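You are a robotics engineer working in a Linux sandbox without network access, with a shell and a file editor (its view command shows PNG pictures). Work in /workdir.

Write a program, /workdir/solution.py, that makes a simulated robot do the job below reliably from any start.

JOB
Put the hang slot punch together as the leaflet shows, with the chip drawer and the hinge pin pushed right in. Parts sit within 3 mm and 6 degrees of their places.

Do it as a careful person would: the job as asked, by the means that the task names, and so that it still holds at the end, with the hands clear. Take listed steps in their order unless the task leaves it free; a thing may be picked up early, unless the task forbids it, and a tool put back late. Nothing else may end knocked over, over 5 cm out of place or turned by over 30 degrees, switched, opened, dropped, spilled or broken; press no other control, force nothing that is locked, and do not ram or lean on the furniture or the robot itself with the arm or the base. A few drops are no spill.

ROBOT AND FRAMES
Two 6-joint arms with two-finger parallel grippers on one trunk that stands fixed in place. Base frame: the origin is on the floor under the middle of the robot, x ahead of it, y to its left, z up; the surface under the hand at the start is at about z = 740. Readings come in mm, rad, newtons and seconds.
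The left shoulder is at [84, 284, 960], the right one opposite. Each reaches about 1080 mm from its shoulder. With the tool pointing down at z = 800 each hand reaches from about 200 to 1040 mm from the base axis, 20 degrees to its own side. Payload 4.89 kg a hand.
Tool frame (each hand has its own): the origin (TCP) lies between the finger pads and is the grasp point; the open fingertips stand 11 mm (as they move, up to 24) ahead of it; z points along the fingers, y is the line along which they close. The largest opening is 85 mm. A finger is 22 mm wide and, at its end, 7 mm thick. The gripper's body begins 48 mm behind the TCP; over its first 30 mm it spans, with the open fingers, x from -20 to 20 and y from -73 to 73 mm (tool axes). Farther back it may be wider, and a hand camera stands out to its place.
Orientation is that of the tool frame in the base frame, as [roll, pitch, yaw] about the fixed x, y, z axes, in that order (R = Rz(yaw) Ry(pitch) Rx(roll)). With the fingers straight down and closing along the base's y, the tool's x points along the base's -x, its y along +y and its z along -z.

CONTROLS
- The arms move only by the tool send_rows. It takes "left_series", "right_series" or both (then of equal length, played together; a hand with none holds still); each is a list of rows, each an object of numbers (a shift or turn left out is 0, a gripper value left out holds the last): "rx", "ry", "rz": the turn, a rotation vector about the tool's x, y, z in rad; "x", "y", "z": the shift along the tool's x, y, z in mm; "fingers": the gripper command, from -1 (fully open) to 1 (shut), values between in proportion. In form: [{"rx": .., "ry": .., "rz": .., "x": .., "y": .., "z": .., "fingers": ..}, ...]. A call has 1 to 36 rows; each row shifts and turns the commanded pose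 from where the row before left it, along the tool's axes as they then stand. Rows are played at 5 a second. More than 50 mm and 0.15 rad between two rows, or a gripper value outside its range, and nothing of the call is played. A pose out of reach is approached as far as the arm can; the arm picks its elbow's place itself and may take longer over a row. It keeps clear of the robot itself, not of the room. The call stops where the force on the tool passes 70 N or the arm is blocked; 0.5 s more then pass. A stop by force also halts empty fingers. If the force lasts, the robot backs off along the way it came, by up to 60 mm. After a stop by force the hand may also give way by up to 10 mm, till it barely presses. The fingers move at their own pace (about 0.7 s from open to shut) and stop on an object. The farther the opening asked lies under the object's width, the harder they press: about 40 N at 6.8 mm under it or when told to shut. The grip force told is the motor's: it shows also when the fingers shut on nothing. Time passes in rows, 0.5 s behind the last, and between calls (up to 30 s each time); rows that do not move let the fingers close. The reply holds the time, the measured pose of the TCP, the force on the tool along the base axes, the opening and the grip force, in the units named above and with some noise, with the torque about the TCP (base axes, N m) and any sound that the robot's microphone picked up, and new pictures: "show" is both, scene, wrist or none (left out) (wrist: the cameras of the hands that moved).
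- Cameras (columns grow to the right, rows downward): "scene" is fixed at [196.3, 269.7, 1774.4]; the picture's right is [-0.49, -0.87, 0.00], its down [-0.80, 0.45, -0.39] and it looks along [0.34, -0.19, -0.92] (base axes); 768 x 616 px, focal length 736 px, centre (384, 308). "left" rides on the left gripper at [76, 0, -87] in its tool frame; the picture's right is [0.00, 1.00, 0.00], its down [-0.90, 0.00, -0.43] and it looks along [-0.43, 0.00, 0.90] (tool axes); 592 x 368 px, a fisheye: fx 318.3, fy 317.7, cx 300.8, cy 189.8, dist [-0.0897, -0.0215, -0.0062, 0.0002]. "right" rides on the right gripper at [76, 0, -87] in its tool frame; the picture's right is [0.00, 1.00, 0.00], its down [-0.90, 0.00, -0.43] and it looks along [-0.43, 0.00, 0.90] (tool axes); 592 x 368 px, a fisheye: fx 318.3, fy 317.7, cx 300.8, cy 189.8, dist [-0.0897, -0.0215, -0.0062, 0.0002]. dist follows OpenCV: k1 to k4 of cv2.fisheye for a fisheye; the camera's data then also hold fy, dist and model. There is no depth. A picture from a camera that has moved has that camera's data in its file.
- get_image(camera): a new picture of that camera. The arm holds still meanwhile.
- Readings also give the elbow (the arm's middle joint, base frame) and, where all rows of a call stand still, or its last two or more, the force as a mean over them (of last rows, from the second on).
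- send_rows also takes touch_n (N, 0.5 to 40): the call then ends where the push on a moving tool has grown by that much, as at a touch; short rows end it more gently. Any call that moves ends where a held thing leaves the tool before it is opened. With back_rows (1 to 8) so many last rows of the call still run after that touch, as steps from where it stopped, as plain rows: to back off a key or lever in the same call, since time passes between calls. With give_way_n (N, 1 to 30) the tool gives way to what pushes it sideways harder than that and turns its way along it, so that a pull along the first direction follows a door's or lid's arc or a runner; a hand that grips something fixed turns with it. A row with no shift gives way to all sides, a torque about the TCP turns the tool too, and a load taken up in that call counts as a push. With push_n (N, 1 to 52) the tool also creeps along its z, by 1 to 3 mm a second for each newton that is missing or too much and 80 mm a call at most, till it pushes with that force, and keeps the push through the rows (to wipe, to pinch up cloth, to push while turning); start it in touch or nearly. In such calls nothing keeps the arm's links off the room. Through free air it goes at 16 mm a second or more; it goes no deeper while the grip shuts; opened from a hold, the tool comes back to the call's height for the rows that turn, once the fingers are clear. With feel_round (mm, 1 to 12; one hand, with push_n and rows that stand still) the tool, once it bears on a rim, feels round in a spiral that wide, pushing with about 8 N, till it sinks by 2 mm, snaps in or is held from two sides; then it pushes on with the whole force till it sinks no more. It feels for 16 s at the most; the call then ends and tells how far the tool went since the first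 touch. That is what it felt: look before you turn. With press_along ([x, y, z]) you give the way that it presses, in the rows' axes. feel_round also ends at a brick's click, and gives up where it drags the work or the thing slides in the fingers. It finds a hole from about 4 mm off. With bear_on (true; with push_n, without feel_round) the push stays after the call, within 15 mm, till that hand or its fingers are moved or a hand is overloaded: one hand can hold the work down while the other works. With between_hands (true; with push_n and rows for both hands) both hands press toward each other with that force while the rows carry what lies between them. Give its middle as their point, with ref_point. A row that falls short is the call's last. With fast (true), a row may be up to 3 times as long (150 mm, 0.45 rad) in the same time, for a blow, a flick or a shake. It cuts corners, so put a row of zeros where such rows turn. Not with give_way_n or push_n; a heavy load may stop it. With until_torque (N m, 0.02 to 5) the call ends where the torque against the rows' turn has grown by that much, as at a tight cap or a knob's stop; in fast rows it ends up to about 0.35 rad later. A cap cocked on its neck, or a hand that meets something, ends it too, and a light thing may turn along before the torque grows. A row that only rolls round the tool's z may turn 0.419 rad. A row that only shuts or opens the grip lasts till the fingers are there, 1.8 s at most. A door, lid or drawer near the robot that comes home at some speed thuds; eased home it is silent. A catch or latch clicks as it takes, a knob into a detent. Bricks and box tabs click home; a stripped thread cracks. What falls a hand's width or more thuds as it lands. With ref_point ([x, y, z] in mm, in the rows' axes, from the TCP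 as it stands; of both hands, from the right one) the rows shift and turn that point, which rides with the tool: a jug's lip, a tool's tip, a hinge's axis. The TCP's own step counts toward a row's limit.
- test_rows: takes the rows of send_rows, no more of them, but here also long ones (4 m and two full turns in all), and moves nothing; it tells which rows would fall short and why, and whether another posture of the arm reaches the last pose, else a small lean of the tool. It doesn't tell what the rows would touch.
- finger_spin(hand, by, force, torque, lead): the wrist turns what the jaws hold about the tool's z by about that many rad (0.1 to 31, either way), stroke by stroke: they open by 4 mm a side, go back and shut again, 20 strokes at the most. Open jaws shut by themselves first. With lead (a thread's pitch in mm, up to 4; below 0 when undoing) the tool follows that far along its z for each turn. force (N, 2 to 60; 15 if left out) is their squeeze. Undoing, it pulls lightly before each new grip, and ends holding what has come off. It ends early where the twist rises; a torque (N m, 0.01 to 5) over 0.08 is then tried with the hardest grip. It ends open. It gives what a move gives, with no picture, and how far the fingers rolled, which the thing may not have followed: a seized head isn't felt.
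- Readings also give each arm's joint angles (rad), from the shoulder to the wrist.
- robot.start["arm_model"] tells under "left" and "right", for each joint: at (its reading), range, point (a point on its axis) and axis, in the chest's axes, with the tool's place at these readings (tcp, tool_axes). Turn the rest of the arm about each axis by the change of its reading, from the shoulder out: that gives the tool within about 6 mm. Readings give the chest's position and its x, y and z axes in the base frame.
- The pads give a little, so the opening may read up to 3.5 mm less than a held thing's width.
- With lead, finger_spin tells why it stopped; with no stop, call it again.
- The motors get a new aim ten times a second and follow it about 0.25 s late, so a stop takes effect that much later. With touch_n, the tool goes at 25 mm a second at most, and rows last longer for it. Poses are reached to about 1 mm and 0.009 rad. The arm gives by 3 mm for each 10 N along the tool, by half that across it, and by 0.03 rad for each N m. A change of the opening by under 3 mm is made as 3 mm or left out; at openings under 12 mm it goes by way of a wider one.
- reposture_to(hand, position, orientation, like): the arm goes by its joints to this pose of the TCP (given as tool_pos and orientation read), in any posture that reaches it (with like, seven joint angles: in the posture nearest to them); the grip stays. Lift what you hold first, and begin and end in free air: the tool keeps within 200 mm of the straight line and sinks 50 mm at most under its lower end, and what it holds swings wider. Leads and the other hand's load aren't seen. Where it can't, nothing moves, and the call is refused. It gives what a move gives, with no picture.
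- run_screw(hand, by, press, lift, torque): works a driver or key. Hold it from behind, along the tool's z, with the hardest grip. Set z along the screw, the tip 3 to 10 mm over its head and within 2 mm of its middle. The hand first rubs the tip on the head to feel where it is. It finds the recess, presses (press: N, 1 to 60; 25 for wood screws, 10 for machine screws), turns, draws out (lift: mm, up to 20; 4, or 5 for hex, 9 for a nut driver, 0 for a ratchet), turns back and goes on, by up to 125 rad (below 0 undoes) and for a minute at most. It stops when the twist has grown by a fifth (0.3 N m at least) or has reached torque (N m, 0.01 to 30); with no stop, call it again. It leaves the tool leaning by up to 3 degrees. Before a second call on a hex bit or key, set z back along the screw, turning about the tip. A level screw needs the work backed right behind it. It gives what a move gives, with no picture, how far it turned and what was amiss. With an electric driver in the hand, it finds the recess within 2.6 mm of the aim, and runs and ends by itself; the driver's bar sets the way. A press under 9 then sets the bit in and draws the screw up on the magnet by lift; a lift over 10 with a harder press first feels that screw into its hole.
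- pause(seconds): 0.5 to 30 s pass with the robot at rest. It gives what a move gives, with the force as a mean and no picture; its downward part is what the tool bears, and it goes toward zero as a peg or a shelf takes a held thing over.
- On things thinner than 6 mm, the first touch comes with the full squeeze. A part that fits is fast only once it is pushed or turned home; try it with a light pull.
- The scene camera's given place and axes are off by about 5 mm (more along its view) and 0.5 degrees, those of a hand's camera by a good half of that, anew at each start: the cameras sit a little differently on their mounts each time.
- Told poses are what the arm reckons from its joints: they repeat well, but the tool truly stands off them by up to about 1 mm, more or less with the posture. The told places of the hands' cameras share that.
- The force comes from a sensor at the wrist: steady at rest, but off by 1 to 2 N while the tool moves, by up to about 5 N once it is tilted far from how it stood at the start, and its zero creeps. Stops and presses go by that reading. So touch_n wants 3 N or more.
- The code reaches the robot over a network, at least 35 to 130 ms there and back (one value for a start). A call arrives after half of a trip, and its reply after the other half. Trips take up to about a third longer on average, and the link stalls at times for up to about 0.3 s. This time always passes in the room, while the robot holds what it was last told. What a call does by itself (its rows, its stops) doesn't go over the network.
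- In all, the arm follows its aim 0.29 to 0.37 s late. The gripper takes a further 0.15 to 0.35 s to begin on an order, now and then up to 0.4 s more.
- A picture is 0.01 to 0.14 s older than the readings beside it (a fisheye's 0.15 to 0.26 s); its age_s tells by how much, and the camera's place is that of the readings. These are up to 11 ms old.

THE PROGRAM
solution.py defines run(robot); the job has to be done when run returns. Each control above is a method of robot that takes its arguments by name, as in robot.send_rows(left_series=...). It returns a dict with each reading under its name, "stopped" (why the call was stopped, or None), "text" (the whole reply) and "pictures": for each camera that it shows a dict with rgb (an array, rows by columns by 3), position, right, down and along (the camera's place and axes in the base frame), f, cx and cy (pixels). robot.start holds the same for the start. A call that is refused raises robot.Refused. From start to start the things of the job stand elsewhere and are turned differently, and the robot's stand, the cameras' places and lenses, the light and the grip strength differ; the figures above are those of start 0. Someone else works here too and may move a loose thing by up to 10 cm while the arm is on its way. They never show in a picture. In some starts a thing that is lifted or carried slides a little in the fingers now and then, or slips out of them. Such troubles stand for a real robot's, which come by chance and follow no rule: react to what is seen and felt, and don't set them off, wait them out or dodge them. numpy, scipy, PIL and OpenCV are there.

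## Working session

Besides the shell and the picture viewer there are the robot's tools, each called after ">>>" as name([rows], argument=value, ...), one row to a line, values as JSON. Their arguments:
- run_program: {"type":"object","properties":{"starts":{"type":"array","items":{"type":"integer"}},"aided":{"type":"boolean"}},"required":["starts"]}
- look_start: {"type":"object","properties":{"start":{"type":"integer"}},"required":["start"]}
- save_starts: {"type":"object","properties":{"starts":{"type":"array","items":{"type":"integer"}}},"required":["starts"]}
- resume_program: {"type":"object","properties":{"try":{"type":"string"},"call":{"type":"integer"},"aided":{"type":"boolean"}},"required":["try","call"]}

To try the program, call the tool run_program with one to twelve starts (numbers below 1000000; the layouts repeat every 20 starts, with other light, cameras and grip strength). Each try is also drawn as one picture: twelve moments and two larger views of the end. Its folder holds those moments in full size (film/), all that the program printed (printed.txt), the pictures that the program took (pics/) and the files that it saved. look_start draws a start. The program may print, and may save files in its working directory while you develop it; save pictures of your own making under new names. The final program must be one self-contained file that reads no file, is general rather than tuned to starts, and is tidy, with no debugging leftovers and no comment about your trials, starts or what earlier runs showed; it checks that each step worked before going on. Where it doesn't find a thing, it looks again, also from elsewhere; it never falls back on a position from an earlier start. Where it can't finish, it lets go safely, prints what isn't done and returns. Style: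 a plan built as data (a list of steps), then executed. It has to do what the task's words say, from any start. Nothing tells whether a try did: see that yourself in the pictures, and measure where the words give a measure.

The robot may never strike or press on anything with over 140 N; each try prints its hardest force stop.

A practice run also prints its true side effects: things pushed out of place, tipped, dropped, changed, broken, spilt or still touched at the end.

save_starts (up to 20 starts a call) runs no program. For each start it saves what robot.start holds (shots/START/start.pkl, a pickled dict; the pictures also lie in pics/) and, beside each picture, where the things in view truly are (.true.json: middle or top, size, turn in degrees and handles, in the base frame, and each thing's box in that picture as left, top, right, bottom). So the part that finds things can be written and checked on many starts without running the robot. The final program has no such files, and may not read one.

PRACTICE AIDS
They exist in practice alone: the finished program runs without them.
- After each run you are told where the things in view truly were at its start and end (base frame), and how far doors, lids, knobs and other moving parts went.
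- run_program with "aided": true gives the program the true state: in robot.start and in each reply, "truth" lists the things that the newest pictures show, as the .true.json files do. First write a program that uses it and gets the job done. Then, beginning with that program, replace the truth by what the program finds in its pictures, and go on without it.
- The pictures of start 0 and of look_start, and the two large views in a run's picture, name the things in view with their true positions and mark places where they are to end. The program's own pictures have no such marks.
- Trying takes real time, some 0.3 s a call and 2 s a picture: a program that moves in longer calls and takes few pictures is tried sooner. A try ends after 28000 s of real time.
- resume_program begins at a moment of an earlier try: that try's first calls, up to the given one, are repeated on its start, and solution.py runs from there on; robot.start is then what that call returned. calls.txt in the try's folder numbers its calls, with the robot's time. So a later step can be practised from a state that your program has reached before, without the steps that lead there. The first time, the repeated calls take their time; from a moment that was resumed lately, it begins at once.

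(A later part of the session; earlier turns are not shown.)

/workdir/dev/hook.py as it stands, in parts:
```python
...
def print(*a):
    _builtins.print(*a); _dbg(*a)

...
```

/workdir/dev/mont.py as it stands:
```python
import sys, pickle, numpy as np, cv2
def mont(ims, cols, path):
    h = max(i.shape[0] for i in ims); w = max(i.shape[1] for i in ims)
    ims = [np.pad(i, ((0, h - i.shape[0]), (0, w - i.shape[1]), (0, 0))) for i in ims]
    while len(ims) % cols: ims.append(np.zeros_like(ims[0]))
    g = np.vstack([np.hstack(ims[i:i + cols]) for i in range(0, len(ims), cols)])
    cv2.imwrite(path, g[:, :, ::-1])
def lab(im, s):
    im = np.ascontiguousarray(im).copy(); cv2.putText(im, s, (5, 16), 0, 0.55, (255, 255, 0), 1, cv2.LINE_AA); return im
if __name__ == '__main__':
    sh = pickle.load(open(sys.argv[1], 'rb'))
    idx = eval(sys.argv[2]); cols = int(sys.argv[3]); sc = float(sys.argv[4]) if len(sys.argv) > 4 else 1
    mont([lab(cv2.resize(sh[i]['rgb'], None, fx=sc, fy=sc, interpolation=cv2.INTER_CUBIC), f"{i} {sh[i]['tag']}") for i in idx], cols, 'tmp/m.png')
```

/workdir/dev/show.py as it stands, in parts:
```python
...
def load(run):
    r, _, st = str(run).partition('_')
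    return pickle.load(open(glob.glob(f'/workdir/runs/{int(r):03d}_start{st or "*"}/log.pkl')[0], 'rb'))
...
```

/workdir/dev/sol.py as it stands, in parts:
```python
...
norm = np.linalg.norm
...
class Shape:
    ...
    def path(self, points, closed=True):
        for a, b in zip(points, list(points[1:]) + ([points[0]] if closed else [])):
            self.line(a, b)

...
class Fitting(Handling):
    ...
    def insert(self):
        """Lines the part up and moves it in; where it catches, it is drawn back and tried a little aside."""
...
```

```bash
cd /workdir && grep -v '^\[[0-9]*\]     ' runs/010_start23/debug.txt | cut -c1-190 | sed -n '61,400p' | grep -v 'grasp cost' | awk '/hinge pin/{p=1} p||/inspect|gap/' | head -90
```

```text
[166]   inspect guide block [0.8  0.46 0.2  0.13 0.17 0.17] [-0.065 -0.071 -0.063  0.003 -0.007 -0.001] [0.69 0.69] [577.704 -16.591 745.995   0.     -0.      0.001]
[187]   gap 19.1 force [ 0.  -0.2  0.2] [0.2 1.1 1.5] free
[188]   gap -1.2 force [-0.9  0.4  3.2] [0.2 1.5 1.6] free
[193]   inspect return spring [0.57 0.34 0.33 0.26 0.23 0.18] [ 0.114 -0.031  0.234 -0.006  0.007  0.001] [0.71 0.68] [576.96  -16.699 746.017   0.      0.     -0.014]
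[214]   gap 19.4 force [0.4 0.  0. ] [0.2 1.3 1.5] free
[215]   gap -1.3 force [0.1 0.4 1.7] [-0.1  1.1  1.7] free
[220]   inspect return spring [0.49 0.33 0.23 0.21 0.24 0.14] [ 0.118  0.042 -1.715 -0.015  0.015  0.001] [0.75 0.68] [575.967 -16.4   746.     -0.      0.      0.001]
[242]   gap 3.9 force [ 1.   1.3 -0.8] [0.  1.  1.6] free
[243]   gap -0.2 force [0.1 0.3 3. ] [-0.2  1.1  1.6] free
[247]   inspect punch head [0.76 0.34 0.18] [-0.013 -0.029  0.186  0.001 -0.007 -0.001] [0.74 0.7 ] [578.616 -16.555 745.995   0.      0.     -0.013]
[269]   gap 15.9 force [-0.4 -0.2 -1.2] [ 1.4 -0.4 -0.7] free
[270]   gap 1.1 force [-1.4 -0.3  0.2] [ 1.4 -0.3 -0.3] STOP
[275]   inspect slot punch lever [0.79 0.35 0.34 0.25 0.11 0.06] [ 0.062  0.074 -0.364  0.001 -0.012 -0.001] [0.67 0.68] [575.33  -16.855 745.992   0.      0.      0.004]
[275] == hinge pin
[280] found hinge pin [ 549.1 -320.8  752.1] [ 0.073 -0.04   0.996] 82 [0.74 0.7 ] 0.71
[282] pick right [ 591.3 -323.9  772.4] [-0.13  0.09  0.  ] -9 (0, -10, 0) 27.6 moved [ 0.2  1.7 -0.4] [0.72 0.69 0.8 ]
[287] grip 14.0 26.0 [-0.3 -1.1 -0.6] [ 0.319 -0.     0.036  0.    -0.003  0.   ]
[292]   measure [0.58 0.67] slip [-0.399  0.804 -0.714  0.    -0.    -0.002] body [0.69 0.66] [577.399 -17.371 745.674   0.001  -0.001   0.007]
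[294]   off [ 2.684  3.069 -4.248 -0.002 -0.007  0.001] left [ 0.364  1.002  0.054  0.002  0.007 -0.001]
[296]   measure [0.56 0.7 ] slip [-0.011 -0.118 -0.066 -0.    -0.01   0.001] body [0.72 0.67] [577.287 -17.183 745.739   0.001  -0.001   0.004]
[298]   off [-0.67  -0.924 -0.008  0.008 -0.007  0.   ] left [-0.03   0.774  0.293 -0.     0.007 -0.   ]
[301]   gap 78.5 force [-0.4 -0.5 -0.5] [ 1.6  1.  -0.1] free
[302]   gap 71.5 force [ 0.2 -0.1  0.3] [ 2.   1.3 -0.3] free
[303]   gap 8.2 force [-0.1 -1.9  2.4] [ 1.7  1.3 -0.6] free
[309]   push 7.8 [ 0.4 -0.3  0.4] [ 0.1  1.6 -0.5] [620.1  48.3 823.7] stopped in row 28 (right hand): the force on the tool changed by as much as was asked; the commanded pose now lies on t
[316]   inspect hinge pin [0.83 0.35 0.28 0.2  0.15 0.14] [ 0.368  0.589 -3.142 -0.061  0.001 -0.022] [0.7  0.64] [575.916 -11.23  745.978   0.      0.      0.061]
[316] hinge pin: the hinge pin does not sit in its place
[316] == hinge pin
[321] found hinge pin [620.2 -16.6 809.6] [0.012 0.107 0.994] 5 [0.7  0.79] 0.53
[323] pick right [624.5 -71.5 822.4] [ 0.22 -0.01  0.  ] -85 (0, -16, 0) 27.6 moved [-0.1 -0.4 -0.1] [0.67 0.73 0.57]
[329] grip 14.0 26.1 [0.2 0.3 0.8] [-0.001  0.    -0.708 -0.    -0.022 -0.   ]
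[331] hinge pin: the right arm was stopped: stopped in row 3 (right hand): the force on the tool changed by as much as was asked; the commanded pose now lies on the row's line, as far along 
[331] set down hinge pin [ 562.2448733  -317.70891795  745.43835112] 1.3
[332]    !! stopped in row 7 (right hand): the held thing left the tool; the commanded pose is now the measured one
[334] == hinge pin
[338]    likely [([556.0, 157.0, 763.0], 0.63), ([527.0, -146.0, 763.0], 0.27), ([549.0, -172.0, 763.0], 0.23), ([536.0, -142.0, 751.0], 0.17), ([564.0, -172.0, 763.0], 0.15)]
[343] found hinge pin [551.7 136.3 760.9] [-0.008  0.247  0.969] 170 [0.25 0.18] 0.13
[347] found hinge pin [556.1 156.9 750.2] [ 0.036 -0.076  0.997] 0 [0.31 0.24] 0.2
[351] found hinge pin [ 534.  -145.7  762.7] [-0.074 -0.313  0.947] -102 [0.1  0.47] 0.06
[355] found hinge pin [ 570.7 -164.4  749.4] [-0.027 -0.019  0.999] 73 [0.38 0.41] 0.24
[372] mat [532.315 -17.254 745.672   0.001   0.001   0.001] [0.76 0.71 0.79 0.74 0.7  0.64 0.72 0.71]
[372]    likely [([553.0, -141.0, 751.0], 0.33), ([565.0, -172.0, 764.0], 0.32), ([556.0, 129.0, 751.0], 0.15), ([462.0, 277.0, 763.0], 0.14), ([486.0, 297.0, 776.0], 0.12)]
[376] hinge pin: the right arm falls short
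[376] == hinge pin
[381]    likely [([556.0, 159.0, 763.0], 0.59), ([527.0, -145.0, 763.0], 0.29), ([566.0, -173.0, 765.0], 0.25), ([539.0, -148.0, 763.0], 0.24), ([549.0, -172.0, 763.0], 0.22)]
[385] found hinge pin [556.2 138.3 751.6] [ 0.074 -0.026  0.997] 1 [0.29 0.23] 0.18
[389] found hinge pin [556.3 136.6 751. ] [-0.002 -0.001  1.   ] 0 [0.29 0.31] 0.23
[393] found hinge pin [ 558.5 -170.6  754.5] [ 0.094 -0.009  0.996] -106 [0.51 0.48] 0.43
[397] found hinge pin [ 555.7 -162.7  752.6] [ 0.013 -0.073  0.997] 71 [0.27 0.34] 0.29
[414] mat [532.247 -17.169 745.721   0.001   0.001   0.001] [0.77 0.73 0.77 0.76 0.7  0.63 0.7  0.7 ]
[414]    likely [([565.0, -172.0, 765.0], 0.33), ([555.0, 129.0, 751.0], 0.2), ([593.0, -215.0, 763.0], 0.12), ([462.0, 268.0, 751.0], 0.11), ([490.0, -105.0, 763.0], 0.1)]
[419] found hinge pin [ 571.3 -181.6  776.6] [-0.039  0.193  0.98 ] -102 [0.36 0.19] 0.19
[432] mat [532.118 -17.257 745.59    0.001   0.001   0.001] [0.8  0.77 0.8  0.67 0.7  0.81]
[432]    likely [([555.0, -170.0, 765.0], 0.29), ([512.0, -133.0, 763.0], 0.29), ([547.0, -171.0, 762.0], 0.26), ([620.0, -137.0, 763.0], 0.16), ([556.0, 178.0, 751.0], 0.12)]
[437] found hinge pin [ 556.2 -168.5  752.1] [ 0.145 -0.088  0.985] -101 [0.32 0.34] 0.22
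[441] found hinge pin [ 524.8 -125.9  752.2] [-0.008  0.116  0.993] -6 [0.56 0.26] 0.17
[444] hinge pin: the right arm falls short
[444] == hinge pin
[449]    likely [([556.0, 159.0, 763.0], 0.69), ([539.0, -148.0, 763.0], 0.28), ([550.0, -167.0, 765.0], 0.23), ([565.0, -173.0, 765.0], 0.22), ([548.0, -172.0, 763.0], 0.21)]
[453] found hinge pin [556.3 136.7 751.4] [0.019 0.005 1.   ] 0 [0.28 0.32] 0.23
[457] found hinge pin [551.1 173.9 752.3] [-0.004 -0.08   0.997] -179 [0.24 0.28] 0.12
[461] found hinge pin [ 551.2 -167.2  762.3] [-0.017 -0.055  0.998] 74 [0.41 0.36] 0.32
[465] found hinge pin [ 570.6 -181.9  775.7] [-0.039  0.144  0.989] -101 [0.42 0.21] 0.19
[482] mat [532.355 -17.313 745.666   0.001   0.002   0.001] [0.78 0.72 0.78 0.77 0.7  0.62 0.7  0.71]
[482]    likely [([553.0, -145.0, 751.0], 0.28), ([557.0, 129.0, 751.0], 0.17), ([459.0, 291.0, 763.0], 0.13), ([601.0, -82.0, 763.0], 0.12), ([496.0, -104.0, 763.0], 0.1)]
[486] hinge pin: the right arm falls short
[486] == hinge pin
[491]    likely [([556.0, 159.0, 763.0], 0.63), ([527.0, -147.0, 763.0], 0.26), ([549.0, -172.0, 763.0], 0.23), ([565.0, -173.0, 765.0], 0.22), ([550.0, -150.0, 751.0], 0.16)]
[495] found hinge pin [552.1 139.  760.3] [0.004 0.251 0.968] 170 [0.28 0.17] 0.11
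[499] found hinge pin [556.1 139.8 753.1] [ 0.039 -0.048  0.998] 0 [0.28 0.22] 0.05
[503] found hinge pin [ 536.1 -147.   762.9] [-0.115 -0.329  0.937] -102 [0.08 0.5 ] 0.04
[507] found hinge pin [ 557.2 -167.8  751.2] [ 0.085 -0.107  0.991] -101 [0.29 0.43] 0.2
[524] mat [532.295 -17.083 745.596   0.001   0.002   0.001] [0.78 0.73 0.76 0.75 0.7  0.62 0.69 0.72]
[524]    likely [([553.0, -142.0, 751.0], 0.37), ([565.0, -172.0, 764.0], 0.34), ([459.0, 292.0, 763.0], 0.16), ([554.0, 129.0, 751.0], 0.14), ([558.0, 178.0, 751.0], 0.14)]
[528] hinge pin: the right arm falls short
[528] == hinge pin
[533]    likely [([556.0, 159.0, 763.0], 0.68), ([527.0, -146.0, 763.0], 0.32), ([566.0, -173.0, 765.0], 0.26), ([549.0, -172.0, 763.0], 0.22), ([531.0, -147.0, 763.0], 0.21)]
[537] found hinge pin [556.  137.8 752.9] [ 0.058 -0.041  0.997] 1 [0.31 0.22] 0.16
[541] found hinge pin [555.9 139.3 752.5] [-0.018 -0.004  1.   ] 0 [0.29 0.28] 0.22
[545] found hinge pin [ 548.5 -166.5  753. ] [-0.058  0.099  0.993] -109 [0.36 0.43] 0.23
[549] found hinge pin [ 556.4 -162.9  751.6] [-0.003 -0.062  0.998] 72 [0.25 0.34] 0.27
[566] mat [532.283 -17.156 745.63    0.001   0.002   0.001] [0.76 0.73 0.75 0.75 0.69 0.62 0.72 0.7 ]
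[566]    likely [([565.0, -172.0, 765.0], 0.3), ([555.0, 129.0, 751.0], 0.16), ([461.0, 296.0, 775.0], 0.13), ([681.0, -298.0, 763.0], 0.1), ([371.0, 112.0, 751.0], 0.07)]
[571] found hinge pin [ 549.5 -170.2  776.2] [0.044 0.253 0.966] 70 [0.2 0.2] 0.14
[584] mat [532.052 -17.454 745.553   0.001   0.002   0.001] [0.76 0.77 0.78 0.67 0.69 0.81]
[584]    likely [([556.0, -170.0, 765.0], 0.29), ([529.0, -162.0, 763.0], 0.23), ([548.0, -172.0, 762.0], 0.22), ([557.0, 170.0, 751.0], 0.16), ([489.0, -101.0, 751.0], 0.11)]
[589] found hinge pin [ 543.6 -163.   753.6] [-0.003  0.     1.   ] -109 [0.29 0.26] 0.23
[593] found hinge pin [ 539.2 -161.8  750.8] [ 0.001 -0.036  0.999] -107 [0.32 0.34] 0.22
[600] found hinge pin [ 547.  -170.4  775.9] [-0.004  0.238  0.971] 71 [0.18 0.22] 0.12
[600] hinge pin: the hinge pin is not to be seen
```

View /workdir/runs/010_start23/film.png

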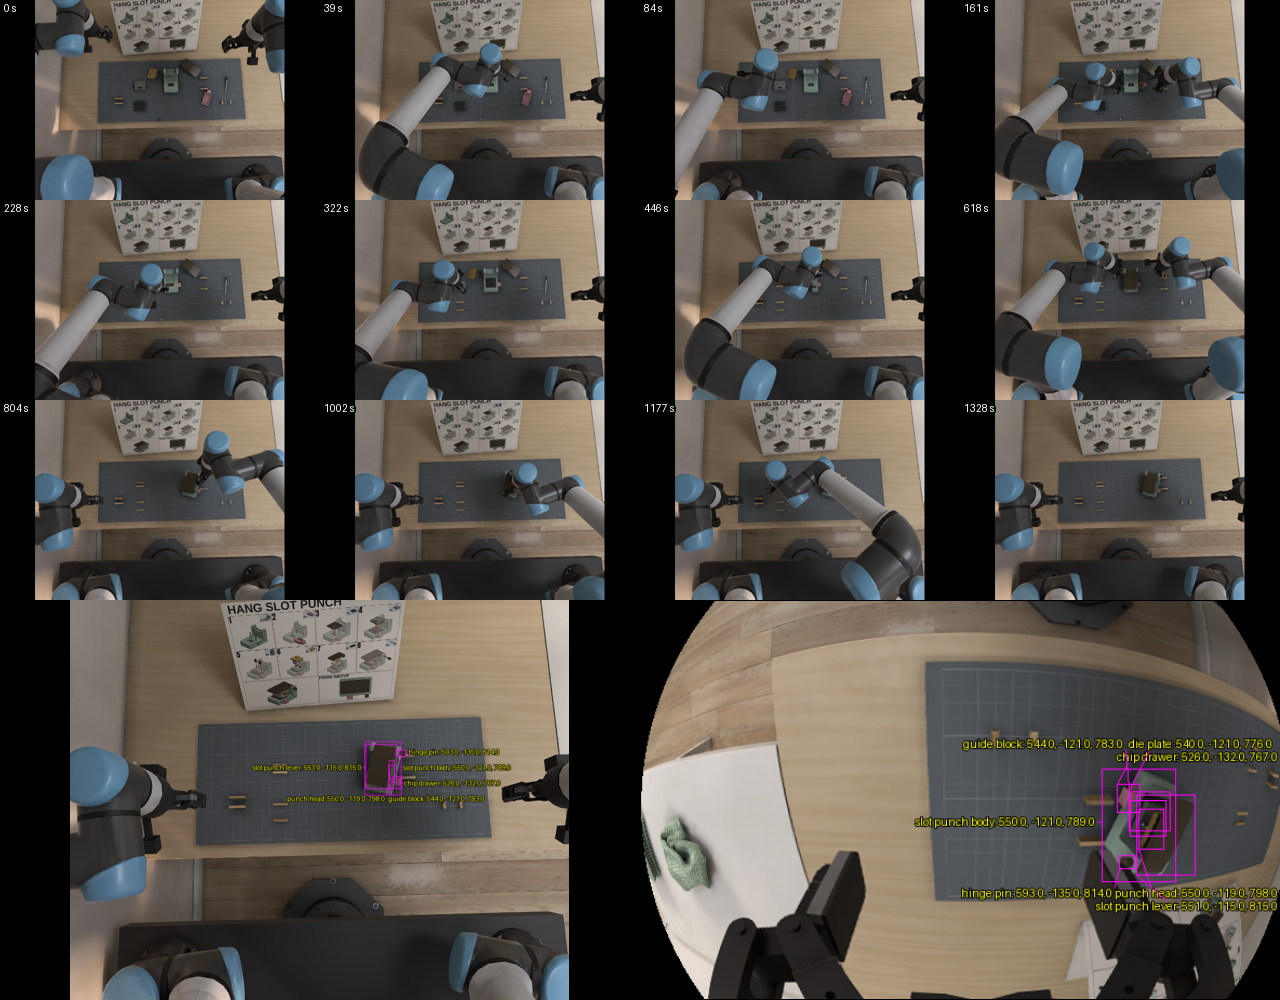

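```bash
cd /workdir && grep -v '^\[[0-9]*\]     ' runs/010_start27/debug.txt | cut -c1-180 | grep -v 'grasp cost' | awk '/== slot punch lever/{p=1} p||/inspect|gap|push|mount|body \[5.*\] 0/' | head -100
```

```text
[5] body [588.  46. 746.] [572.131  35.318 742.361   0.002   0.005  -0.003] 0.61
[13] mount left [-0.4703  0.805  -3.5398 -0.005  -0.0004 -0.0005] body [573.426  34.477 745.795   0.001   0.001  -0.002] [0.78 0.86 0.83 0.74]
[22] mount right [-2.6557  0.1353  0.5011 -0.0058  0.0001  0.001 ] body [573.357  33.441 746.206   0.002  -0.001  -0.001] [0.75 0.82 0.69 0.69]
[62]   gap 70.8 force [-0.1 -0.6 -0.6] [0.  0.6 0.1] free
[63]   gap 63.3 force [-0.3 -1.1 -0.5] [0.1 0.6 0.3] free
[64]   gap 8.2 force [-0.2 -0.7 -0.9] [-0.1  0.3  0.2] free
[70]   push 12.0 [-0.9 -3.   0.4] [-0.4  2.8  0.4] [554.7 101.6 780.4] stopped in row 31 (right hand): the force on the tool changed by as much as was asked; the commanded pose now
[77]   inspect chip drawer [0.72 0.23 0.21 0.12 0.14 0.09] [ 0.091 -0.042 -1.148  0.004  0.01   0.005] [0.68 0.69] [573.531  45.149 746.003  -0.      0.     -0.012]
[97]   gap 34.1 force [1.2 0.2 0.6] [-0.1 -0.9  0.2] free
[98]   gap 2.5 force [0.2 0.  1.4] [-0.3 -0.9  0.2] STOP
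[102]   inspect die plate [0.79 0.51 0.22 0.21 0.17 0.14] [-0.007  0.039 -0.769 -0.015 -0.001  0.001] [0.8  0.65] [573.808  44.832 745.982  -0.     -0.     -0.031]
[124]   gap 28.5 force [-0.1  0.2 -0.5] [-0.5 -0.4  0.2] free
[125]   gap -0.3 force [-0.5  1.5  3.8] [-0.7 -0.5  0.4] free
[129]   inspect guide block [0.71 0.36 0.17 0.16 0.12 0.15] [ 0.089 -0.116 -0.186  0.009 -0.005 -0.   ] [0.69 0.57] [575.238  45.214 745.998  -0.     -0.     -0.026]
[194]   gap 19.6 force [-0.8 -0.8  1.2] [1.  0.1 0.4] free
[195]   gap -2.1 force [-1.1 -0.4  1.1] [0.9 0.1 0.5] free
[199]   inspect return spring [0.46 0.27 0.2  0.16 0.13 0.08] [-0.08   0.064 -2.104  0.015  0.109  0.003] [0.73 0.58] [573.896  44.005 745.999  -0.     -0.     -0.008]
[218]   gap 18.6 force [0.5 0.5 0. ] [-0.4 -1.3  0.7] free
[219]   gap -0.9 force [-0.1  1.1  3.2] [-0.5 -1.   0.8] free
[224]   inspect return spring [0.52 0.4  0.24 0.23 0.15 0.04] [ 0.2    0.068 -1.343  0.    -0.012  0.001] [0.7  0.61] [574.702  44.768 746.      0.      0.     -0.026]
[246]   gap 3.3 force [ 0.   0.2 -1.7] [ 0.6 -0.6  0.2] free
[247]   gap -0.0 force [ 2.7 -0.9  1.8] [ 0.3 -0.5  0.2] free
[251]   inspect punch head [0.77 0.34 0.21] [ 0.122  0.094 -0.242 -0.004 -0.024 -0.001] [0.74 0.65] [574.566  44.048 746.006  -0.     -0.      0.013]
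[251] == slot punch lever
[256] found slot punch lever [ 444.3 -125.5  752.6] [ 0.135 -0.001  0.991] -123 [0.79 0.65] 0.69
[258] pick right [ 442.6 -127.8  771.9] [-0.11  0.08  0.  ] -123 (-40, 0, 8) 70 moved [0.  0.4 0.2] [0.78 0.65 0.49]
[263] grip 55.9 25.2 [-1.2  0.3  0.3] [-0.094  0.     0.021  0.    -0.002 -0.   ]
[264]    !! stopped in row 8 (right hand): the held thing left the tool; the commanded pose is now the measured one
[264] slot punch lever: the right arm was stopped: stopped in row 8 (right hand): the held thing left the tool; the commanded pose is now the measured one
[266] == slot punch lever
[270]    likely [([482.0, -123.0, 753.0], 0.56), ([567.0, 170.0, 777.0], 0.17)]
[274] found slot punch lever [ 480.8 -123.2  754.4] [0.145 0.079 0.986] -120 [0.44 0.46] 0.45
[278] found slot punch lever [ 481.9 -124.2  752.6] [ 0.138 -0.003  0.99 ] -120 [0.7  0.45] 0.51
[280] pick right [ 475.  -136.2  773.9] [-0.12  0.08  0.  ] -120 (-28, 0, 8) 70 moved [0.5 1.1 0.6] [0.7  0.44 0.54]
[285] grip 55.9 25.7 [-0.6  0.4  1.1] [ 0.39  -0.     0.107 -0.    -0.001  0.   ]
[290]   measure [0.75 0.88] slip [ 0.206 -0.723  0.288 -0.007  0.001 -0.002] body [0.98 0.62] [573.68   43.64  745.651   0.     -0.001  -0.011]
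[293]   off [ 0.034 -0.518 -7.663 -0.008  0.001 -0.025] left [ 0.256 -0.421 -0.201  0.001 -0.002 -0.001]
[294]   gap 15.6 force [-0.7  0.7 -0.2] [-0.3  0.1  0. ] free
[295]   gap -0.1 force [-0.6  0.1  1.2] [0.  0.2 0.1] STOP
[299]   inspect slot punch lever [0.82 0.67 0.34 0.33 0.25 0.19] [-0.116  0.037  0.116  0.002 -0.008 -0.   ] [0.69 0.76] [572.694  43.939 746.025   0.     -0.     -0.007]
[299] == hinge pin
[304] found hinge pin [ 473.9 -364.3  749.1] [-0.316  0.063  0.947] 3 [0.64 0.73] 0.66
[306] pick right [ 476.8 -408.6  767.9] [0.16 0.09 0.  ] -89 (0, -10, 0) 27.6 moved [0.6 0.1 0.8] [0.65 0.72 0.62]
[312] grip 14.1 26.1 [-1.4  0.3  0.9] [ 0.4    0.    -0.374  0.    -0.004 -0.   ]
[317]   measure [0.56 0.68] slip [ 0.031 -0.041 -0.353  0.    -0.001 -0.001] body [0.68 0.74] [573.795  43.929 745.838   0.001  -0.001  -0.008]
[320]   off [ 2.827  3.741 -4.26  -0.001  0.003 -0.007] left [-0.446  0.251  0.444  0.001 -0.003 -0.001]
[322]   measure [0.54 0.63] slip [ 0.069 -0.232  0.307 -0.     0.001  0.001] body [0.7  0.74] [573.906  43.781 745.759   0.001  -0.001  -0.009]
[324]   off [ 0.673 -0.542 -0.244 -0.002  0.003  0.001] left [-0.575  0.743  0.143  0.002 -0.003 -0.001]
[327]   gap 79.7 force [-0.5 -0.2  0.3] [ 1.5  3.8 -0.5] free
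[328]   gap 70.0 force [-0.6 -0.4  0.8] [ 1.5  3.5 -0.4] free
[329]   gap 6.5 force [-1.4 -1.8 -1.8] [ 1.2  3.1 -0.4] free
[335]   push 6.6 [ 0.5 -2.3  1. ] [-0.2  1.1  0.2] [619.3 107.  825.6] stopped in row 24 (right hand): the force on the tool changed by as much as was asked; the commanded pose now
[342]   inspect hinge pin [0.79 0.39 0.32 0.22 0.17 0.13] [-0.035 -0.122 -2.099  0.044  0.002  0.006] [0.63 0.69] [573.486  50.32  746.002  -0.     -0.      0.042]
[342] == last look
[346]   inspect chip drawer [0.74 0.21 0.19 0.1  0.13 0.07] [ 0.193 -0.103 -5.28  -0.068 -0.028 -0.002] [0.6  0.76] [574.303  49.233 745.97   -0.     -0.      0.007]
[346] last look: the chip drawer does not sit in its place
[346] == chip drawer
[351] found chip drawer [533.5  36.9 755.7] [ 0.05  -0.026 -0.998] -179 [0.82 0.55] 0.55
[353] pick right [534.4 -16.1 773.1] [0.7  0.04 0.  ] -90 (0, -81, 9) 35.8 moved [-0.6  0.4  0.4] [0.8  0.53 0.31]
[354] chip drawer: the fingers met something by the chip drawer
[355] == chip drawer
[359] found chip drawer [555.3  36.7 754. ] [-0.011 -0.087  0.996] 0 [0.75 0.68] 0.59
[361] pick right [556.1 -12.9 774.3] [0.12 0.01 0.  ] -90 (0, -81, 9) 35.8 moved [ 0.4 -0.4  0.1] [0.74 0.68 0.85]
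[366] grip 21.8 25.5 [-0.8  0.4  1.4] [-0.421  0.    -0.039  0.    -0.011  0.   ]
[371]   measure [0.65 0.79] slip [-2.129 -0.387 -0.138 -0.001 -0.091 -0.017] body [0.45 0.72] [573.94   32.109 746.493  -0.      0.001   0.054]
[374]   off [  3.127 -10.111   2.599   0.072   0.005   0.028] left [-0.358  1.324  1.111  0.019 -0.003 -0.001]
[377]   measure [0.82 0.84] slip [-0.547  0.001 -0.292 -0.001  0.009 -0.007] body [0.77 0.73] [573.653  31.319 745.795   0.      0.      0.062]
[380]   off [ 0.967 -1.806 -2.665 -0.027  0.006  0.002] left [-0.507  1.63   1.882  0.02  -0.001  0.001]
[382]   measure [0.82 0.84] slip [-0.34  -0.031 -0.084 -0.003 -0.002  0.001] body [0.7  0.73] [573.81   31.031 745.752   0.001   0.      0.062]
[385]   off [ 0.502 -1.589 -1.758 -0.018  0.003  0.   ] left [-0.447  1.6    1.959  0.02  -0.005 -0.   ]
[388]   gap 76.9 force [-0.1  0.9  2.6] [0.6 0.3 0.3] STOP
[391] chip drawer: the right arm falls short
[392] set down chip drawer [ 590.89711372 -266.71064462  745.53004095] 2.5
[398] == chip drawer
[402] found chip drawer [ 589.8 -267.3  754. ] [ 0.005 -0.004  1.   ] 91 [0.83 0.83] 0.83
[404] pick right [ 630.8 -266.4  772.7] [0.  0.1 0. ] 1 (0, -81, 9) 35.8 moved [-0.1  0.2  0.7] [0.82 0.83 0.79]
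[409] grip 21.8 25.5 [-0.9  0.4  1.2] [-0.057 -0.     0.289 -0.    -0.008  0.   ]
[414]   measure [0.72 0.73] slip [-1.471 -0.369 -0.201  0.006 -0.003  0.004] body [0.63 0.78] [574.588  31.325 746.401   0.001  -0.001   0.063]
[416]   off [ 2.155  6.165 -3.846  0.001 -0.012 -0.   ] left [-0.144 -0.885 -0.129 -0.001  0.014  0.   ]
[418]   measure [0.75 0.81] slip [ 0.394  0.321 -0.058 -0.003  0.002  0.001] body [0.52 0.78] [574.092  31.16  746.211   0.001   0.      0.067]
[421]   off [-0.652  0.288 -0.251 -0.001 -0.01   0.004] left [ 0.124 -0.207  0.344  0.001  0.01   0.005]
[424]   gap 71.1 force [-1.1  0.   0.2] [-0.5  0.2 -0.2] free
[425]   gap 63.0 force [-0.7 -0.5  0.3] [-0.5 -0.1 -0.5] free
[426]   gap 7.9 force [-0.1  0.1  0.3] [-0.6 -0.1 -0.1] free
[432]   push 9.0 [-0.8 -3.2  0.5] [ 0.5  3.  -0.4] [551.6  95.5 780.3] stopped in row 28 (right hand): the force on the tool changed by as much as was asked; the commanded pose now
[439]   inspect chip drawer [0.65 0.28 0.23 0.12 0.17 0.08] [ 0.148 -0.071 -3.877 -0.055 -0.02   0.004] [0.55 0.64] [574.735  40.124 745.969  -0.      0.      0.018]
[439] chip drawer: the chip drawer does not sit in its place
[439] == clearing the left hand
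[440] == clearing the right hand
[441] Not done: chip drawer
[441] cpu 65 pictures 126
```

```bash
cd /workdir && grep -v '^\[[0-9]*\]     ' runs/010_start36/debug.txt | cut -c1-170 | grep -v 'grasp cost\|measure\|  off' | head -120
```

```text
[0] == looking round
[5] body [564.  -6. 746.] [572.609 -13.977 744.199  -0.002   0.014   0.004] 0.72
[13] mount left [-3.4154 -0.0741 -2.49   -0.0053  0.003   0.0023] body [573.789 -16.522 745.813  -0.002   0.002   0.002] [0.73 0.8  0.8  0.7 ]
[22] mount right [-0.0544 -0.1137 -2.4666  0.0017  0.0042  0.0021] body [574.723 -15.933 745.873   0.001  -0.     -0.004] [0.76 0.83 0.71 0.71]
[35] mat [532.099 -16.872 745.06   -0.      0.      0.001] [0.77 0.68 0.76 0.42 0.52 0.68]
[35] == chip drawer
[35]    lane return spring -2.0
[40] found return spring [ 596.2 -123.2  750.6] [-1. -0. -0.] -15 [0.19 0.27] 0.07
[44]    likely [([520.0, -197.0, 765.0], 0.61), ([579.0, 144.0, 751.0], 0.35), ([484.0, -190.0, 751.0], 0.35), ([499.0, -262.0, 768.0], 0.34), ([611.0, 35.0, 751.0], 0.31
[48] found return spring [ 536.7 -209.7  750.6] [-1.  0. -0.] 176 [0.11 0.41] 0.14
[52] found return spring [ 504.6 -196.5  750.8] [-1.    -0.     0.002] 67 [0.3  0.44] 0.39
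[56] found return spring [ 504.4 -262.3  751.2] [-1.    -0.001  0.001] 35 [0.65 0.75] 0.45
[61] found return spring [607.7  17.6 750.7] [-1.  0. -0.] -10 [0.65 0.  ] 0.16
[79] mat [532.665 -16.607 744.946   0.      0.001   0.001] [0.75 0.78 0.72 0.69 0.75 0.76 0.72 0.69]
[79]    likely [([419.0, 210.0, 751.0], 0.49), ([662.0, 258.0, 751.0], 0.32), ([544.0, 184.0, 751.0], 0.3), ([531.0, -176.0, 751.0], 0.28), ([490.0, 284.0, 776.0], 0.15)]
[83] found return spring [418.6 210.4 751.1] [-1.  0. -0.] -122 [0.31 0.42] 0.34
[88] found return spring [ 532.3 -189.7  750.5] [-1.     0.    -0.002] -93 [0.68 0.68] 0.67
[88]    neighbour chip drawer [ 494.1 -231.8  754.4] [ 494.1 -231.8  754.2] 0.84
[88]    neighbour slot punch lever [ 527.8 -127.2  751.8] [ 527.8 -127.2  753.3] 0.66
[90] pick right [ 532.9 -201.   770.2] [ 0.84 -0.01  0.  ] -91 (0, 0, 9) 19.6 moved [ 0.7  0.  -0.3] [0.65 0.66 0.37]
[96] grip 5.0 27.6 [-10.9  -0.8   5. ] [-0.307 -0.    -0.146 -0.     0.     0.   ]
[96] chip drawer: the fingers missed the return spring
[98] == chip drawer
[98]    lane return spring 10.0
[98]    lane slot punch lever -7.0
[102] found slot punch lever [ 527.5 -127.1  752.9] [0.136 0.013 0.991] -22 [0.59 0.69] 0.62
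[102]    neighbour return spring [ 533.  -189.7  750.2] [ 532.  -195.7  750.9] 0.61
[104] pick right [ 518.  -123.6  769.9] [ 0.   -0.04  0.  ] -22 (-55, 0, 8) 70 moved [ 0.2 -0.1 -0.3] [0.59 0.69 0.63]
[109] grip 56.2 27.0 [-0.8  0.1  0.3] [ 0.264 -0.     0.024  0.    -0.003 -0.   ]
[109] set down slot punch lever [ 612.88023276 -316.6071087   744.88387657] 1.2
[118] found chip drawer [ 491.9 -232.3  754.1] [-0.003  0.001  1.   ] 5 [0.85 0.8 ] 0.81
[118]    neighbour return spring [ 532.  -195.7  750.9] [ 534.2 -184.5  750.8] 0.73
[120] pick right [ 495.8 -273.1  772.3] [0.11 0.01 0.  ] -85 (0, -81, 9) 35.8 moved [0.3 0.3 0.4] [0.85 0.8  0.65]
[126] grip 22.0 27.9 [-0.7 -0.7  0.1] [ 0.268 -0.     0.707 -0.     0.002  0.   ]
[142]   gap 71.0 force [-0.4 -0.8 -0.2] [1.  0.7 1.1] free
[143]   gap 63.7 force [ 0.  -1.1 -0.6] [0.9 0.6 1.2] free
[144]   gap 6.3 force [-0.3 -2.  -1.8] [0.8 1.3 1. ] free
[150]   push 11.2 [ 0.3 -2.4  0.5] [0.5 3.4 1.1] [556.9  52.  780.1] stopped in row 29 (right hand): the force on the tool changed by as much as was asked; the commanded 
[157]   inspect chip drawer [0.64 0.27 0.22 0.1  0.17 0.1 ] [0.314 0.024 1.359 0.015 0.002 0.002] [0.67 0.65] [573.119  -4.512 746.044   0.      0.      0.015]
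[157] == die plate
[162] found die plate [437.4 153.3 752.4] [-0.212 -0.002  0.977] 0 [0.63 0.61] 0.61
[164] pick left [439.3 153.3 768.4] [-0.    0.11  0.  ] 0 (-13, 0, 2) 71 moved [0.1 0.  0.1] [0.63 0.61 0.68]
[170] grip 56.9 28.2 [ 0.3  0.2 -0.7] [ 0.537  0.     0.391  0.    -0.004 -0.   ]
[182]   gap 33.3 force [ 3.8 -1.3  0.8] [1. 0. 2.] free
[183]   gap 3.2 force [-0.2  0.1  1.4] [0.9 0.  2. ] STOP
[187]   inspect die plate [0.73 0.4  0.23 0.23 0.22 0.2 ] [-0.031  0.058 -2.147 -0.007  0.012  0.   ] [0.71 0.62] [577.613  -3.637 745.976  -0.     -0.     -0.023]
[187] == guide block
[192] found guide block [563.3 153.1 756.1] [ 0.092 -0.003  0.996] 0 [0.65 0.67] 0.66
[194] pick left [561.8 153.4 771.7] [-0.   -0.09  0.  ] 0 (-9, 0, 5) 71 moved [-0.1  0.2 -0.3] [0.65 0.67 0.72]
[200] grip 56.9 28.3 [0.  0.2 1.1] [ 0.747  0.    -0.131 -0.    -0.006 -0.   ]
[212]   gap 28.7 force [-0.2 -0.1 -0.7] [ 0.9 -0.6  2.4] free
[213]   gap -0.0 force [-0.6  0.4  2.8] [ 0.8 -0.5  2.2] free
[217]   inspect guide block [0.71 0.34 0.14 0.14 0.14 0.17] [ 0.168  0.022 -0.867  0.007 -0.007  0.001] [0.69 0.59] [573.721  -6.452 746.059   0.      0.     -0.012]
[217] == return spring
[222] found return spring [ 543.8 -203.5  751.2] [-1.  0.  0.] 1 [0.41 0.26] 0.11
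[226]    likely [([652.0, -288.0, 751.0], 0.67), ([488.0, -397.0, 751.0], 0.62), ([464.0, -388.0, 760.0], 0.42), ([540.0, -47.0, 751.0], 0.41), ([532.0, 34.0, 751.0], 0.3
[230] found return spring [ 472.6 -400.4  760.1] [-1. -0. -0.] -91 [0.31 0.21] 0.23
[234] found return spring [542.9 -23.9 770.6] [-1.  0.  0.] 91 [0.55 0.5 ] 0.51
[234] return spring: the fingers cannot get at the return spring
[234] == return spring
[238] found return spring [559.   -7.7 784.7] [-1. -0.  0.] 0 [0.24 0.2 ] 0.21
[242]    likely [([561.0, 166.0, 751.0], 0.43), ([658.0, -285.0, 751.0], 0.38), ([415.0, 220.0, 751.0], 0.33), ([555.0, 142.0, 751.0], 0.32), ([611.0, 38.0, 774.0], 0.28)
[247] found return spring [566.  148.8 750.1] [-1. -0.  0.] 1 [0.19 0.43] 0.16
[252] found return spring [555.8  -3.7 773.9] [-1.  0.  0.] 125 [0.24 0.3 ] 0.38
[257] found return spring [558.7  -5.3 773.6] [-0.  0.  1.] 1 [0.25 0.24] 0.25
[262] found return spring [600.7 -22.4 771.8] [-1. -0.  0.] -2 [0.33 0.52] 0.13
[267] found return spring [580.7  23.3 771.8] [-1.  0.  0.] 45 [0.43 0.15] 0.11
[272] found return spring [585.8 -37.3 750.8] [-1. -0.  0.] 91 [0.  0.6] 0.14
[277] found return spring [561.3 166.1 750.7] [-1. -0. -0.] -15 [0.22 0.17] 0.15
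[282] found return spring [ 651.8 -304.3  779.1] [-1.  0. -0.] -105 [0.23 0.3 ] 0.05
[288] found return spring [418.3 208.9 752.9] [0. 0. 1.] -13 [0.65 0.66] 0.65
[290] pick left [418.  209.3 773.9] [ 0. -0.  0.] 5 (0, 0, 9) 25.6 moved [-0.3  0.4  0.1] [0.65 0.66 0.48]
[296] grip 11.5 28.1 [ 0.5 -0.5  0.5] [-0.412 -0.    -0.004  0.    -0.002 -0.   ]
[305]   gap 19.9 force [0.  0.2 0.9] [ 0.7 -0.1  1.8] free
[306]   gap -1.0 force [-0.9  0.   4.4] [ 0.8 -0.2  1.8] free
[311]   inspect return spring [0.46 0.29 0.27 0.21 0.21 0.13] [ 0.266 -0.012 -1.546 -0.024 -0.067 -0.002] [0.68 0.62] [574.97   -6.186 746.008  -0.      0.     -0.001]
[311] == return spring
[316] found return spring [660.1 250.7 753. ] [-0.  0.  1.] -3 [0.64 0.48] 0.52
[318] pick left [660.1 250.5 773.9] [0. 0. 0.] -9 (0, 0, 9) 25.6 moved [-0.1 -0.2 -0. ] [0.64 0.48 0.57]
[324] grip 10.8 27.7 [0.  0.2 0.8] [-0.191  0.    -0.178 -0.     0.     0.   ]
[327] == return spring
[331]    likely [([641.0, 200.0, 753.0], 0.41), ([566.0, 149.0, 751.0], 0.32), ([552.0, 167.0, 751.0], 0.32), ([552.0, 138.0, 751.0], 0.31), ([620.0, 39.0, 751.0], 0.27)]
[335] found return spring [640.5 198.2 753. ] [0. 0. 1.] 4 [0.65 0.68] 0.66
[337] pick left [640.6 198.5 774. ] [ 0. -0.  0.] 3 (0, 0, 9) 25.6 moved [0.  0.3 0.1] [0.65 0.68 0.6 ]
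[343] grip 11.5 27.5 [-0.6  0.4  0.2] [-0.468 -0.     0.233  0.     0.004 -0.   ]
[352]   gap 19.4 force [ 0.3 -0.1  0.5] [1.3 0.1 2.1] free
[353]   gap -0.6 force [0.5 1.  2.8] [1.3 0.  2.1] free
[358]   inspect return spring [0.52 0.36 0.26 0.14 0.07 0.02] [ 0.114 -0.075  0.803  0.005 -0.048  0.005] [0.64 0.61] [575.164  -5.391 746.016   0.     -0.     -0.015]
[358] == punch head
[364] found punch head [500.  400.8 749.2] [-0.409  0.006  0.912] -51 [0.67 0.52] 0.56
[366] pick left [503.3 395.8 772.6] [0.25 0.2  0.  ] -51 (-7, 0, 4) 71 moved [-0.1 -0.6  0.2] [0.66 0.52 0.68]
[372] grip 56.9 27.9 [-0.9  0.3 -0.7] [ 0.909  0.     0.409 -0.    -0.002  0.   ]
[381]   gap 4.7 force [ 2.1 -0.1  1. ] [1.1 0.2 2.1] free
[382]   gap -1.0 force [ 2.8 -0.2  2.9] [1.3 0.  2. ] free
[387]   inspect punch head [0.74 0.32 0.16] [-0.113 -0.03  -0.76   0.002 -0.019  0.001] [0.66 0.63] [575.031  -5.712 746.059   0.     -0.     -0.011]
[387] == slot punch lever
[392] found slot punch lever [ 612.7 -316.9  752.7] [0.135 0.001 0.991] 0 [0.82 0.61] 0.67
[394] pick right [ 615.8 -316.8  771.6] [ 0.   -0.14  0.  ] 0 (-40, 0, 8) 70 moved [-0.2  0.1 -0.2] [0.82 0.61 0.73]
[399] grip 56.2 27.5 [-0.4 -0.1 -0.2] [-0.269 -0.    -0.003  0.     0.002 -0.   ]
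[408]   gap 16.0 force [-0.4 -0.8 -0.2] [0.8 0.  1.1] free
[409]   gap -0.7 force [-1.9 -2.   3.2] [0.9 0.  1.4] free
[413]   inspect slot punch lever [0.77 0.52 0.26 0.39 0.13 0.15] [ 0.039 -0.032 -0.571  0.    -0.001  0.001] [0.71 0.71] [572.979  -4.599 746.017  -0.     -0.      0.005]
[413] == hinge pin
[418] found hinge pin [ 452.6 -389.7  751.3] [-0.353 -0.05   0.934] 68 [0.78 0.6 ] 0.65
[420] pick right [ 490.9 -407.1  772.5] [0.15 0.   0.  ] -20 (0, -10, 0) 27.6 moved [-0.5 -1.3  0. ] [0.79 0.6  0.78]
[426] grip 14.0 28.0 [ 0.1 -0.6  0. ] [-0.476 -0.    -0.559 -0.     0.004 -0.   ]
[440]   gap 79.1 force [ 0.1 -1.   0.4] [1.3 0.5 0.7] free
[441]   gap 71.3 force [-1.1 -0.4  0.7] [1.1 0.4 0.7] free
[442]   gap 7.9 force [-1.1 -3.9  4.7] [1.2 0.5 0.9] free
[448]   push 9.2 [ 1.9 -2.9  1. ] [0.  3.2 1.2] [622.1  61.3 824.4] stopped in row 29 (right hand): the force on the tool changed by as much as was asked; the commanded p
[455]   inspect hinge pin [0.75 0.5  0.22 0.17 0.18 0.14] [ 0.191  0.394 -1.596 -0.025 -0.001 -0.013] [0.62 0.57] [573.569   3.836 746.021   0.     -0.      0.03 ]
[455] == last look
[459]   inspect chip drawer [0.65 0.3  0.19 0.13 0.16 0.06] [ 0.147 -0.109 -3.511 -0.057 -0.021 -0.001] [0.64 0.69] [575.528   2.599 745.991  -0.     -0.      0.041]
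[459] last look: the chip drawer does not sit in its place
[459] == chip drawer
[465] found chip drawer [547.6  -9.8 763. ] [ 0.985 -0.052 -0.167] 167 [0.41 0.61] 0.41
[469]    likely [([567.0, -3.0, 764.0], 0.35)]
[473] found chip drawer [556.3 -10.6 755.9] [0.    0.003 1.   ] 2 [0.65 0.69] 0.67
[473] == clearing the left hand
[473] == clearing the right hand
```

```bash
cd /workdir && cat > dev/moves.py <<'E'
"""moves.py RUN [name]: when did things truly move (from the truth in picture replies)"""
import sys; sys.path.insert(0,'/workdir/dev')
from show import *
L=load(sys.argv[1]); last={}
for i,(n,kw,r) in enumerate(L['calls'],1):
    for t in r.get('truth') or []:
        if len(sys.argv)>2 and sys.argv[2] not in t['name']: continue
        k=t['name']; c=np.array(t['centre']); h=last.setdefault(k,[])
        if not any(norm(c-p)<1.8 for p,_ in h[-(3 if 'spring' in k else 1):]):
            print(i,k,c,t.get('yaw'),t.get('tilt'),'(prev seen at call',h[-1][1] if h else None,')'); h.append([c,i])
        else:
            for e in h:
                if norm(c-e[0])<1.8: e[1]=i
E
python3 dev/moves.py 10_36 die; python3 dev/moves.py 10_36 guide;  python3 dev/moves.py 10_36 drawer | head -4; python3 dev/moves.py 10_36 spring | head; python3 dev/show.py 10_36 | grep -n 'spring' | cut -c1-150 | sed -n 1,40p
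```

```text
1 die plate [444. 154. 756.] -90.0 0 (prev seen at call None )
97 die plate [438. 154. 754.] -90.0 12 (prev seen at call 96 )
171 die plate [562.  -4. 838.] -89.0 0 (prev seen at call 170 )
172 die plate [563.  -4. 818.] -89.0 0 (prev seen at call 171 )
176 die plate [565.  -5. 808.] -91.0 0 (prev seen at call 175 )
182 die plate [565.  -5. 801.] -91.0 1 (prev seen at call 181 )
183 die plate [565.  -5. 772.] -91.0 1 (prev seen at call 182 )
184 die plate [565.  -5. 768.] -91.0 0 (prev seen at call 183 )
448 die plate [565.   3. 768.] -88.0 0 (prev seen at call 447 )
1 guide block [558. 154. 757.] -90.0 0 (prev seen at call None )
97 guide block [563. 154. 756.] -90.0 6 (prev seen at call 96 )
201 guide block [571.  -2. 831.] -92.0 3 (prev seen at call 200 )
202 guide block [571.  -2. 815.] -92.0 3 (prev seen at call 201 )
206 guide block [568.  -4. 812.] -90.0 0 (prev seen at call 205 )
212 guide block [569.  -5. 804.] -90.0 0 (prev seen at call 211 )
213 guide block [569.  -5. 775.] -91.0 0 (prev seen at call 212 )
448 guide block [570.   3. 775.] -88.0 0 (prev seen at call 447 )
1 chip drawer [ 493. -232.  754.] -88.0 0 (prev seen at call None )
97 chip drawer [ 491. -232.  754.] -85.0 0 (prev seen at call 96 )
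127 chip drawer [ 552. -112.  786.] -89.0 1 (prev seen at call 126 )
128 chip drawer [ 552. -112.  761.] -89.0 1 (prev seen at call 127 )
1 return spring [418. 210. 754.] -1.0 0 (prev seen at call None )
1 return spring [660. 251. 754.] 7.0 0 (prev seen at call 1 )
297 return spring [577. -23. 840.] -9.0 0 (prev seen at call 296 )
298 return spring [577. -23. 825.] -9.0 0 (prev seen at call 297 )
302 return spring [577. -22. 816.] -9.0 0 (prev seen at call 301 )
302 return spring [660. 251. 754.] 8.0 0 (prev seen at call 302 )
305 return spring [577. -23. 809.] -9.0 0 (prev seen at call 304 )
306 return spring [577. -24. 788.] -9.0 0 (prev seen at call 305 )
325 return spring [640. 199. 754.] 15.0 0 (prev seen at call 325 )
344 return spring [577.  10. 839.] 12.0 0 (prev seen at call 343 )
30:f189 [16, 15] ['spring'] call 33 0.47 0.40 0.43 0.37 0.35 0.43 0.40 0.38 0.37 0.36 0.47 0.46 
31:f201 [12] ['spring'] call 24 0.41 0.30 0.29 0.55 0.37 0.57 
32:f207 [16, 15] ['spring'] call 33 0.28 0.58 0.31 0.21 0.20 0.58 
33:f213 [13, 12] ['spring'] call 26 0.36 0.32 0.33 0.24 0.31 0.38 
34:f219 [16, 15] ['spring'] call 33 0.47 0.43 0.52 0.46 0.22 0.49 
35:f225 [13, 12] ['spring'] call 26 0.05 0.71 0.34 0.48 0.61 0.71 0.26 0.50 0.60 0.34 0.34 0.60 
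36:f237 [18, 19] ['spring'] call 38 0.54 0.16 0.19 0.22 0.22 0.16 0.22 
37:f244 [20, 21] ['spring'] call 42 0.57 0.48 0.27 0.31 0.23 0.57 0.28 0.15 0.28 0.29 0.49 0.49 
38:f256 [21, 20] ['spring'] call 44 0.31 0.31 0.38 0.32 0.30 0.38 0.24 0.38 0.34 0.49 0.39 0.39 0.73 0.55 0.66 0.59 0.52 0.73 0.52 0.60 0.29 0.42 0.52
39:f280 [21] ['spring'] call 44 0.71 0.39 0.39 0.47 0.22 0.72 
40:f286 [21, 20] ['spring'] call 44 0.67 0.44 0.50 0.48 0.51 0.71 
41:f292 [22, 23] ['spring'] call 46 0.22 0.34 0.24 0.21 0.22 0.23 0.24 
42:f299 [24, 25] ['spring'] call 50 0.23 0.40 0.30 0.00 0.30 0.21 0.55 0.56 
43:f307 [26, 27] ['spring'] call 54 0.26 0.55 0.00 0.29 0.29 0.35 0.35 0.77 0.81 
44:f316 [28, 29] ['spring'] call 59 0.32 0.25 0.24 0.12 0.58 0.19 0.65 
68:f493 [32, 30] ['spring'] call 68 0.41 0.59 0.25 0.43 0.36 0.61 
69:f499 [37, 34] ['spring'] call 79 0.48 0.37 0.47 0.45 0.34 0.48 
70:f505 [36, 35] ['spring'] call 77 0.40 0.45 0.30 0.42 0.37 0.46 
71:f511 [34, 37] ['spring'] call 73 0.51 0.48 0.29 0.52 0.20 0.52 0.53 0.50 0.48 0.26 0.42 0.55 
72:f523 [35, 36] ['spring'] call 75 0.27 0.38 0.45 0.31 0.23 0.45 
73:f529 [31, 30] ['spring'] call 66 0.41 0.30 0.26 0.30 0.29 0.33 
74:f535 [34, 37] ['spring'] call 73 0.30 0.37 0.26 0.25 0.11 0.34 
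75:f541 [37, 34] ['spring'] call 79 0.48 0.45 0.37 0.47 0.42 0.48 
76:f547 [34, 37] ['spring'] call 73 0.51 0.49 0.28 0.52 0.50 0.52 
77:f553 [32, 30] ['spring'] call 68 0.61 0.40 0.42 0.21 0.45 0.56 
78:f559 [36, 35] ['spring'] call 77 0.37 0.31 0.22 0.18 0.31 0.33 
79:f565 [34, 37] ['spring'] call 73 0.44 0.48 0.45 0.26 0.26 0.49 
80:f571 [31, 30] ['spring'] call 66 0.21 0.41 0.30 0.29 0.30 0.33 
81:f577 [37, 36] ['spring'] call 79 0.28 0.36 0.22 0.32 0.33 0.34 
82:f583 [35, 36] ['spring'] call 75 0.38 0.27 0.43 0.46 0.29 0.51 
83:f589 [38, 39] ['spring'] call 81 0.38 0.22 0.35 0.28 0.30 0.21 0.38 0.45 0.38 
84:f598 [40, 41] ['spring'] call 86 0.27 0.65 0.23 0.16 0.17 0.17 0.68 0.68 
87:f623 [40, 41, 42] ['spring'] call 86 0.55 
89:f631 [43, 44] ['spring'] call 100 0.65 0.24 0.27 0.21 0.33 0.08 0.60 0.66 0.50 0.65 
92:f650 [46, 47] ['spring'] call 116 0.83 0.28 0.27 0.14 0.16 0.19 0.57 0.84 0.30 0.84 
122:f718 [73, 74] ['spring'] call 220 0.30 0.34 0.22 0.23 0.12 0.17 0.35 
123:f725 [75] ['spring'] call 224 0.44 0.48 0.49 0.47 0.60 0.62 
124:f731 [75, 76] ['spring'] call 224 0.41 0.64 0.76 0.36 0.65 0.73 
125:f737 [75] ['spring'] call 224 0.57 0.31 0.38 0.30 0.31 0.57 0.38 0.66 0.35 0.36 0.39 0.67 
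126:f749 [76, 75] ['spring'] call 226 0.55 0.46 0.62 0.42 0.49 0.51 
```

```bash
cd /workdir && python3 dev/show.py 10_36 605,315,v16,v15 3 w; grep '^\[35\]' runs/010_start36/debug.txt | grep spring
```

```text
[35]        return spring [414. 211. 745.] 0.127 [420. 217. 751.] 0.37 cover 0.7
[35]        return spring [664. 249. 745.] 0.119 [662. 258. 751.] 0.34 cover 0.28
[35]        return spring [ 586. -111.  745.] 0.107 [ 582. -116.  751.] 0.57 cover 0.76
[35]        return spring [422. 185. 745.] 0.105 [430. 182. 750.] 0.33 cover 0.92
[35]        return spring [ 594. -173.  745.] 0.088 [ 596. -184.  765.] 0.37 cover 0.0
[35]        return spring [542. 185. 745.] 0.083 [545. 186. 751.] 0.32 cover 0.51
[35]        return spring [ 510. -265.  745.] 0.083 [ 500. -267.  765.] 0.55 cover 0.0
[35]        return spring [ 532. -171.  745.] 0.078 [ 542. -182.  766.] 0.39 cover 0.23
[35]     return spring [ 582. -116.  751.] 0.57 
[35]     return spring [ 582. -116.  751.] 0.57 taken
[35]     return spring [420. 217. 751.] 0.37 
[35]     return spring [420. 217. 751.] 0.37 
[35]     return spring [ 542. -182.  766.] 0.33 
[35]     return spring [ 542. -182.  766.] 0.33 
[35]     return spring [430. 182. 750.] 0.33 
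[35]     return spring [430. 182. 750.] 0.33 
[35]     return spring [545. 186. 751.] 0.32 
[35]     return spring [545. 186. 751.] 0.32 
[35]    lane return spring -2.0
```

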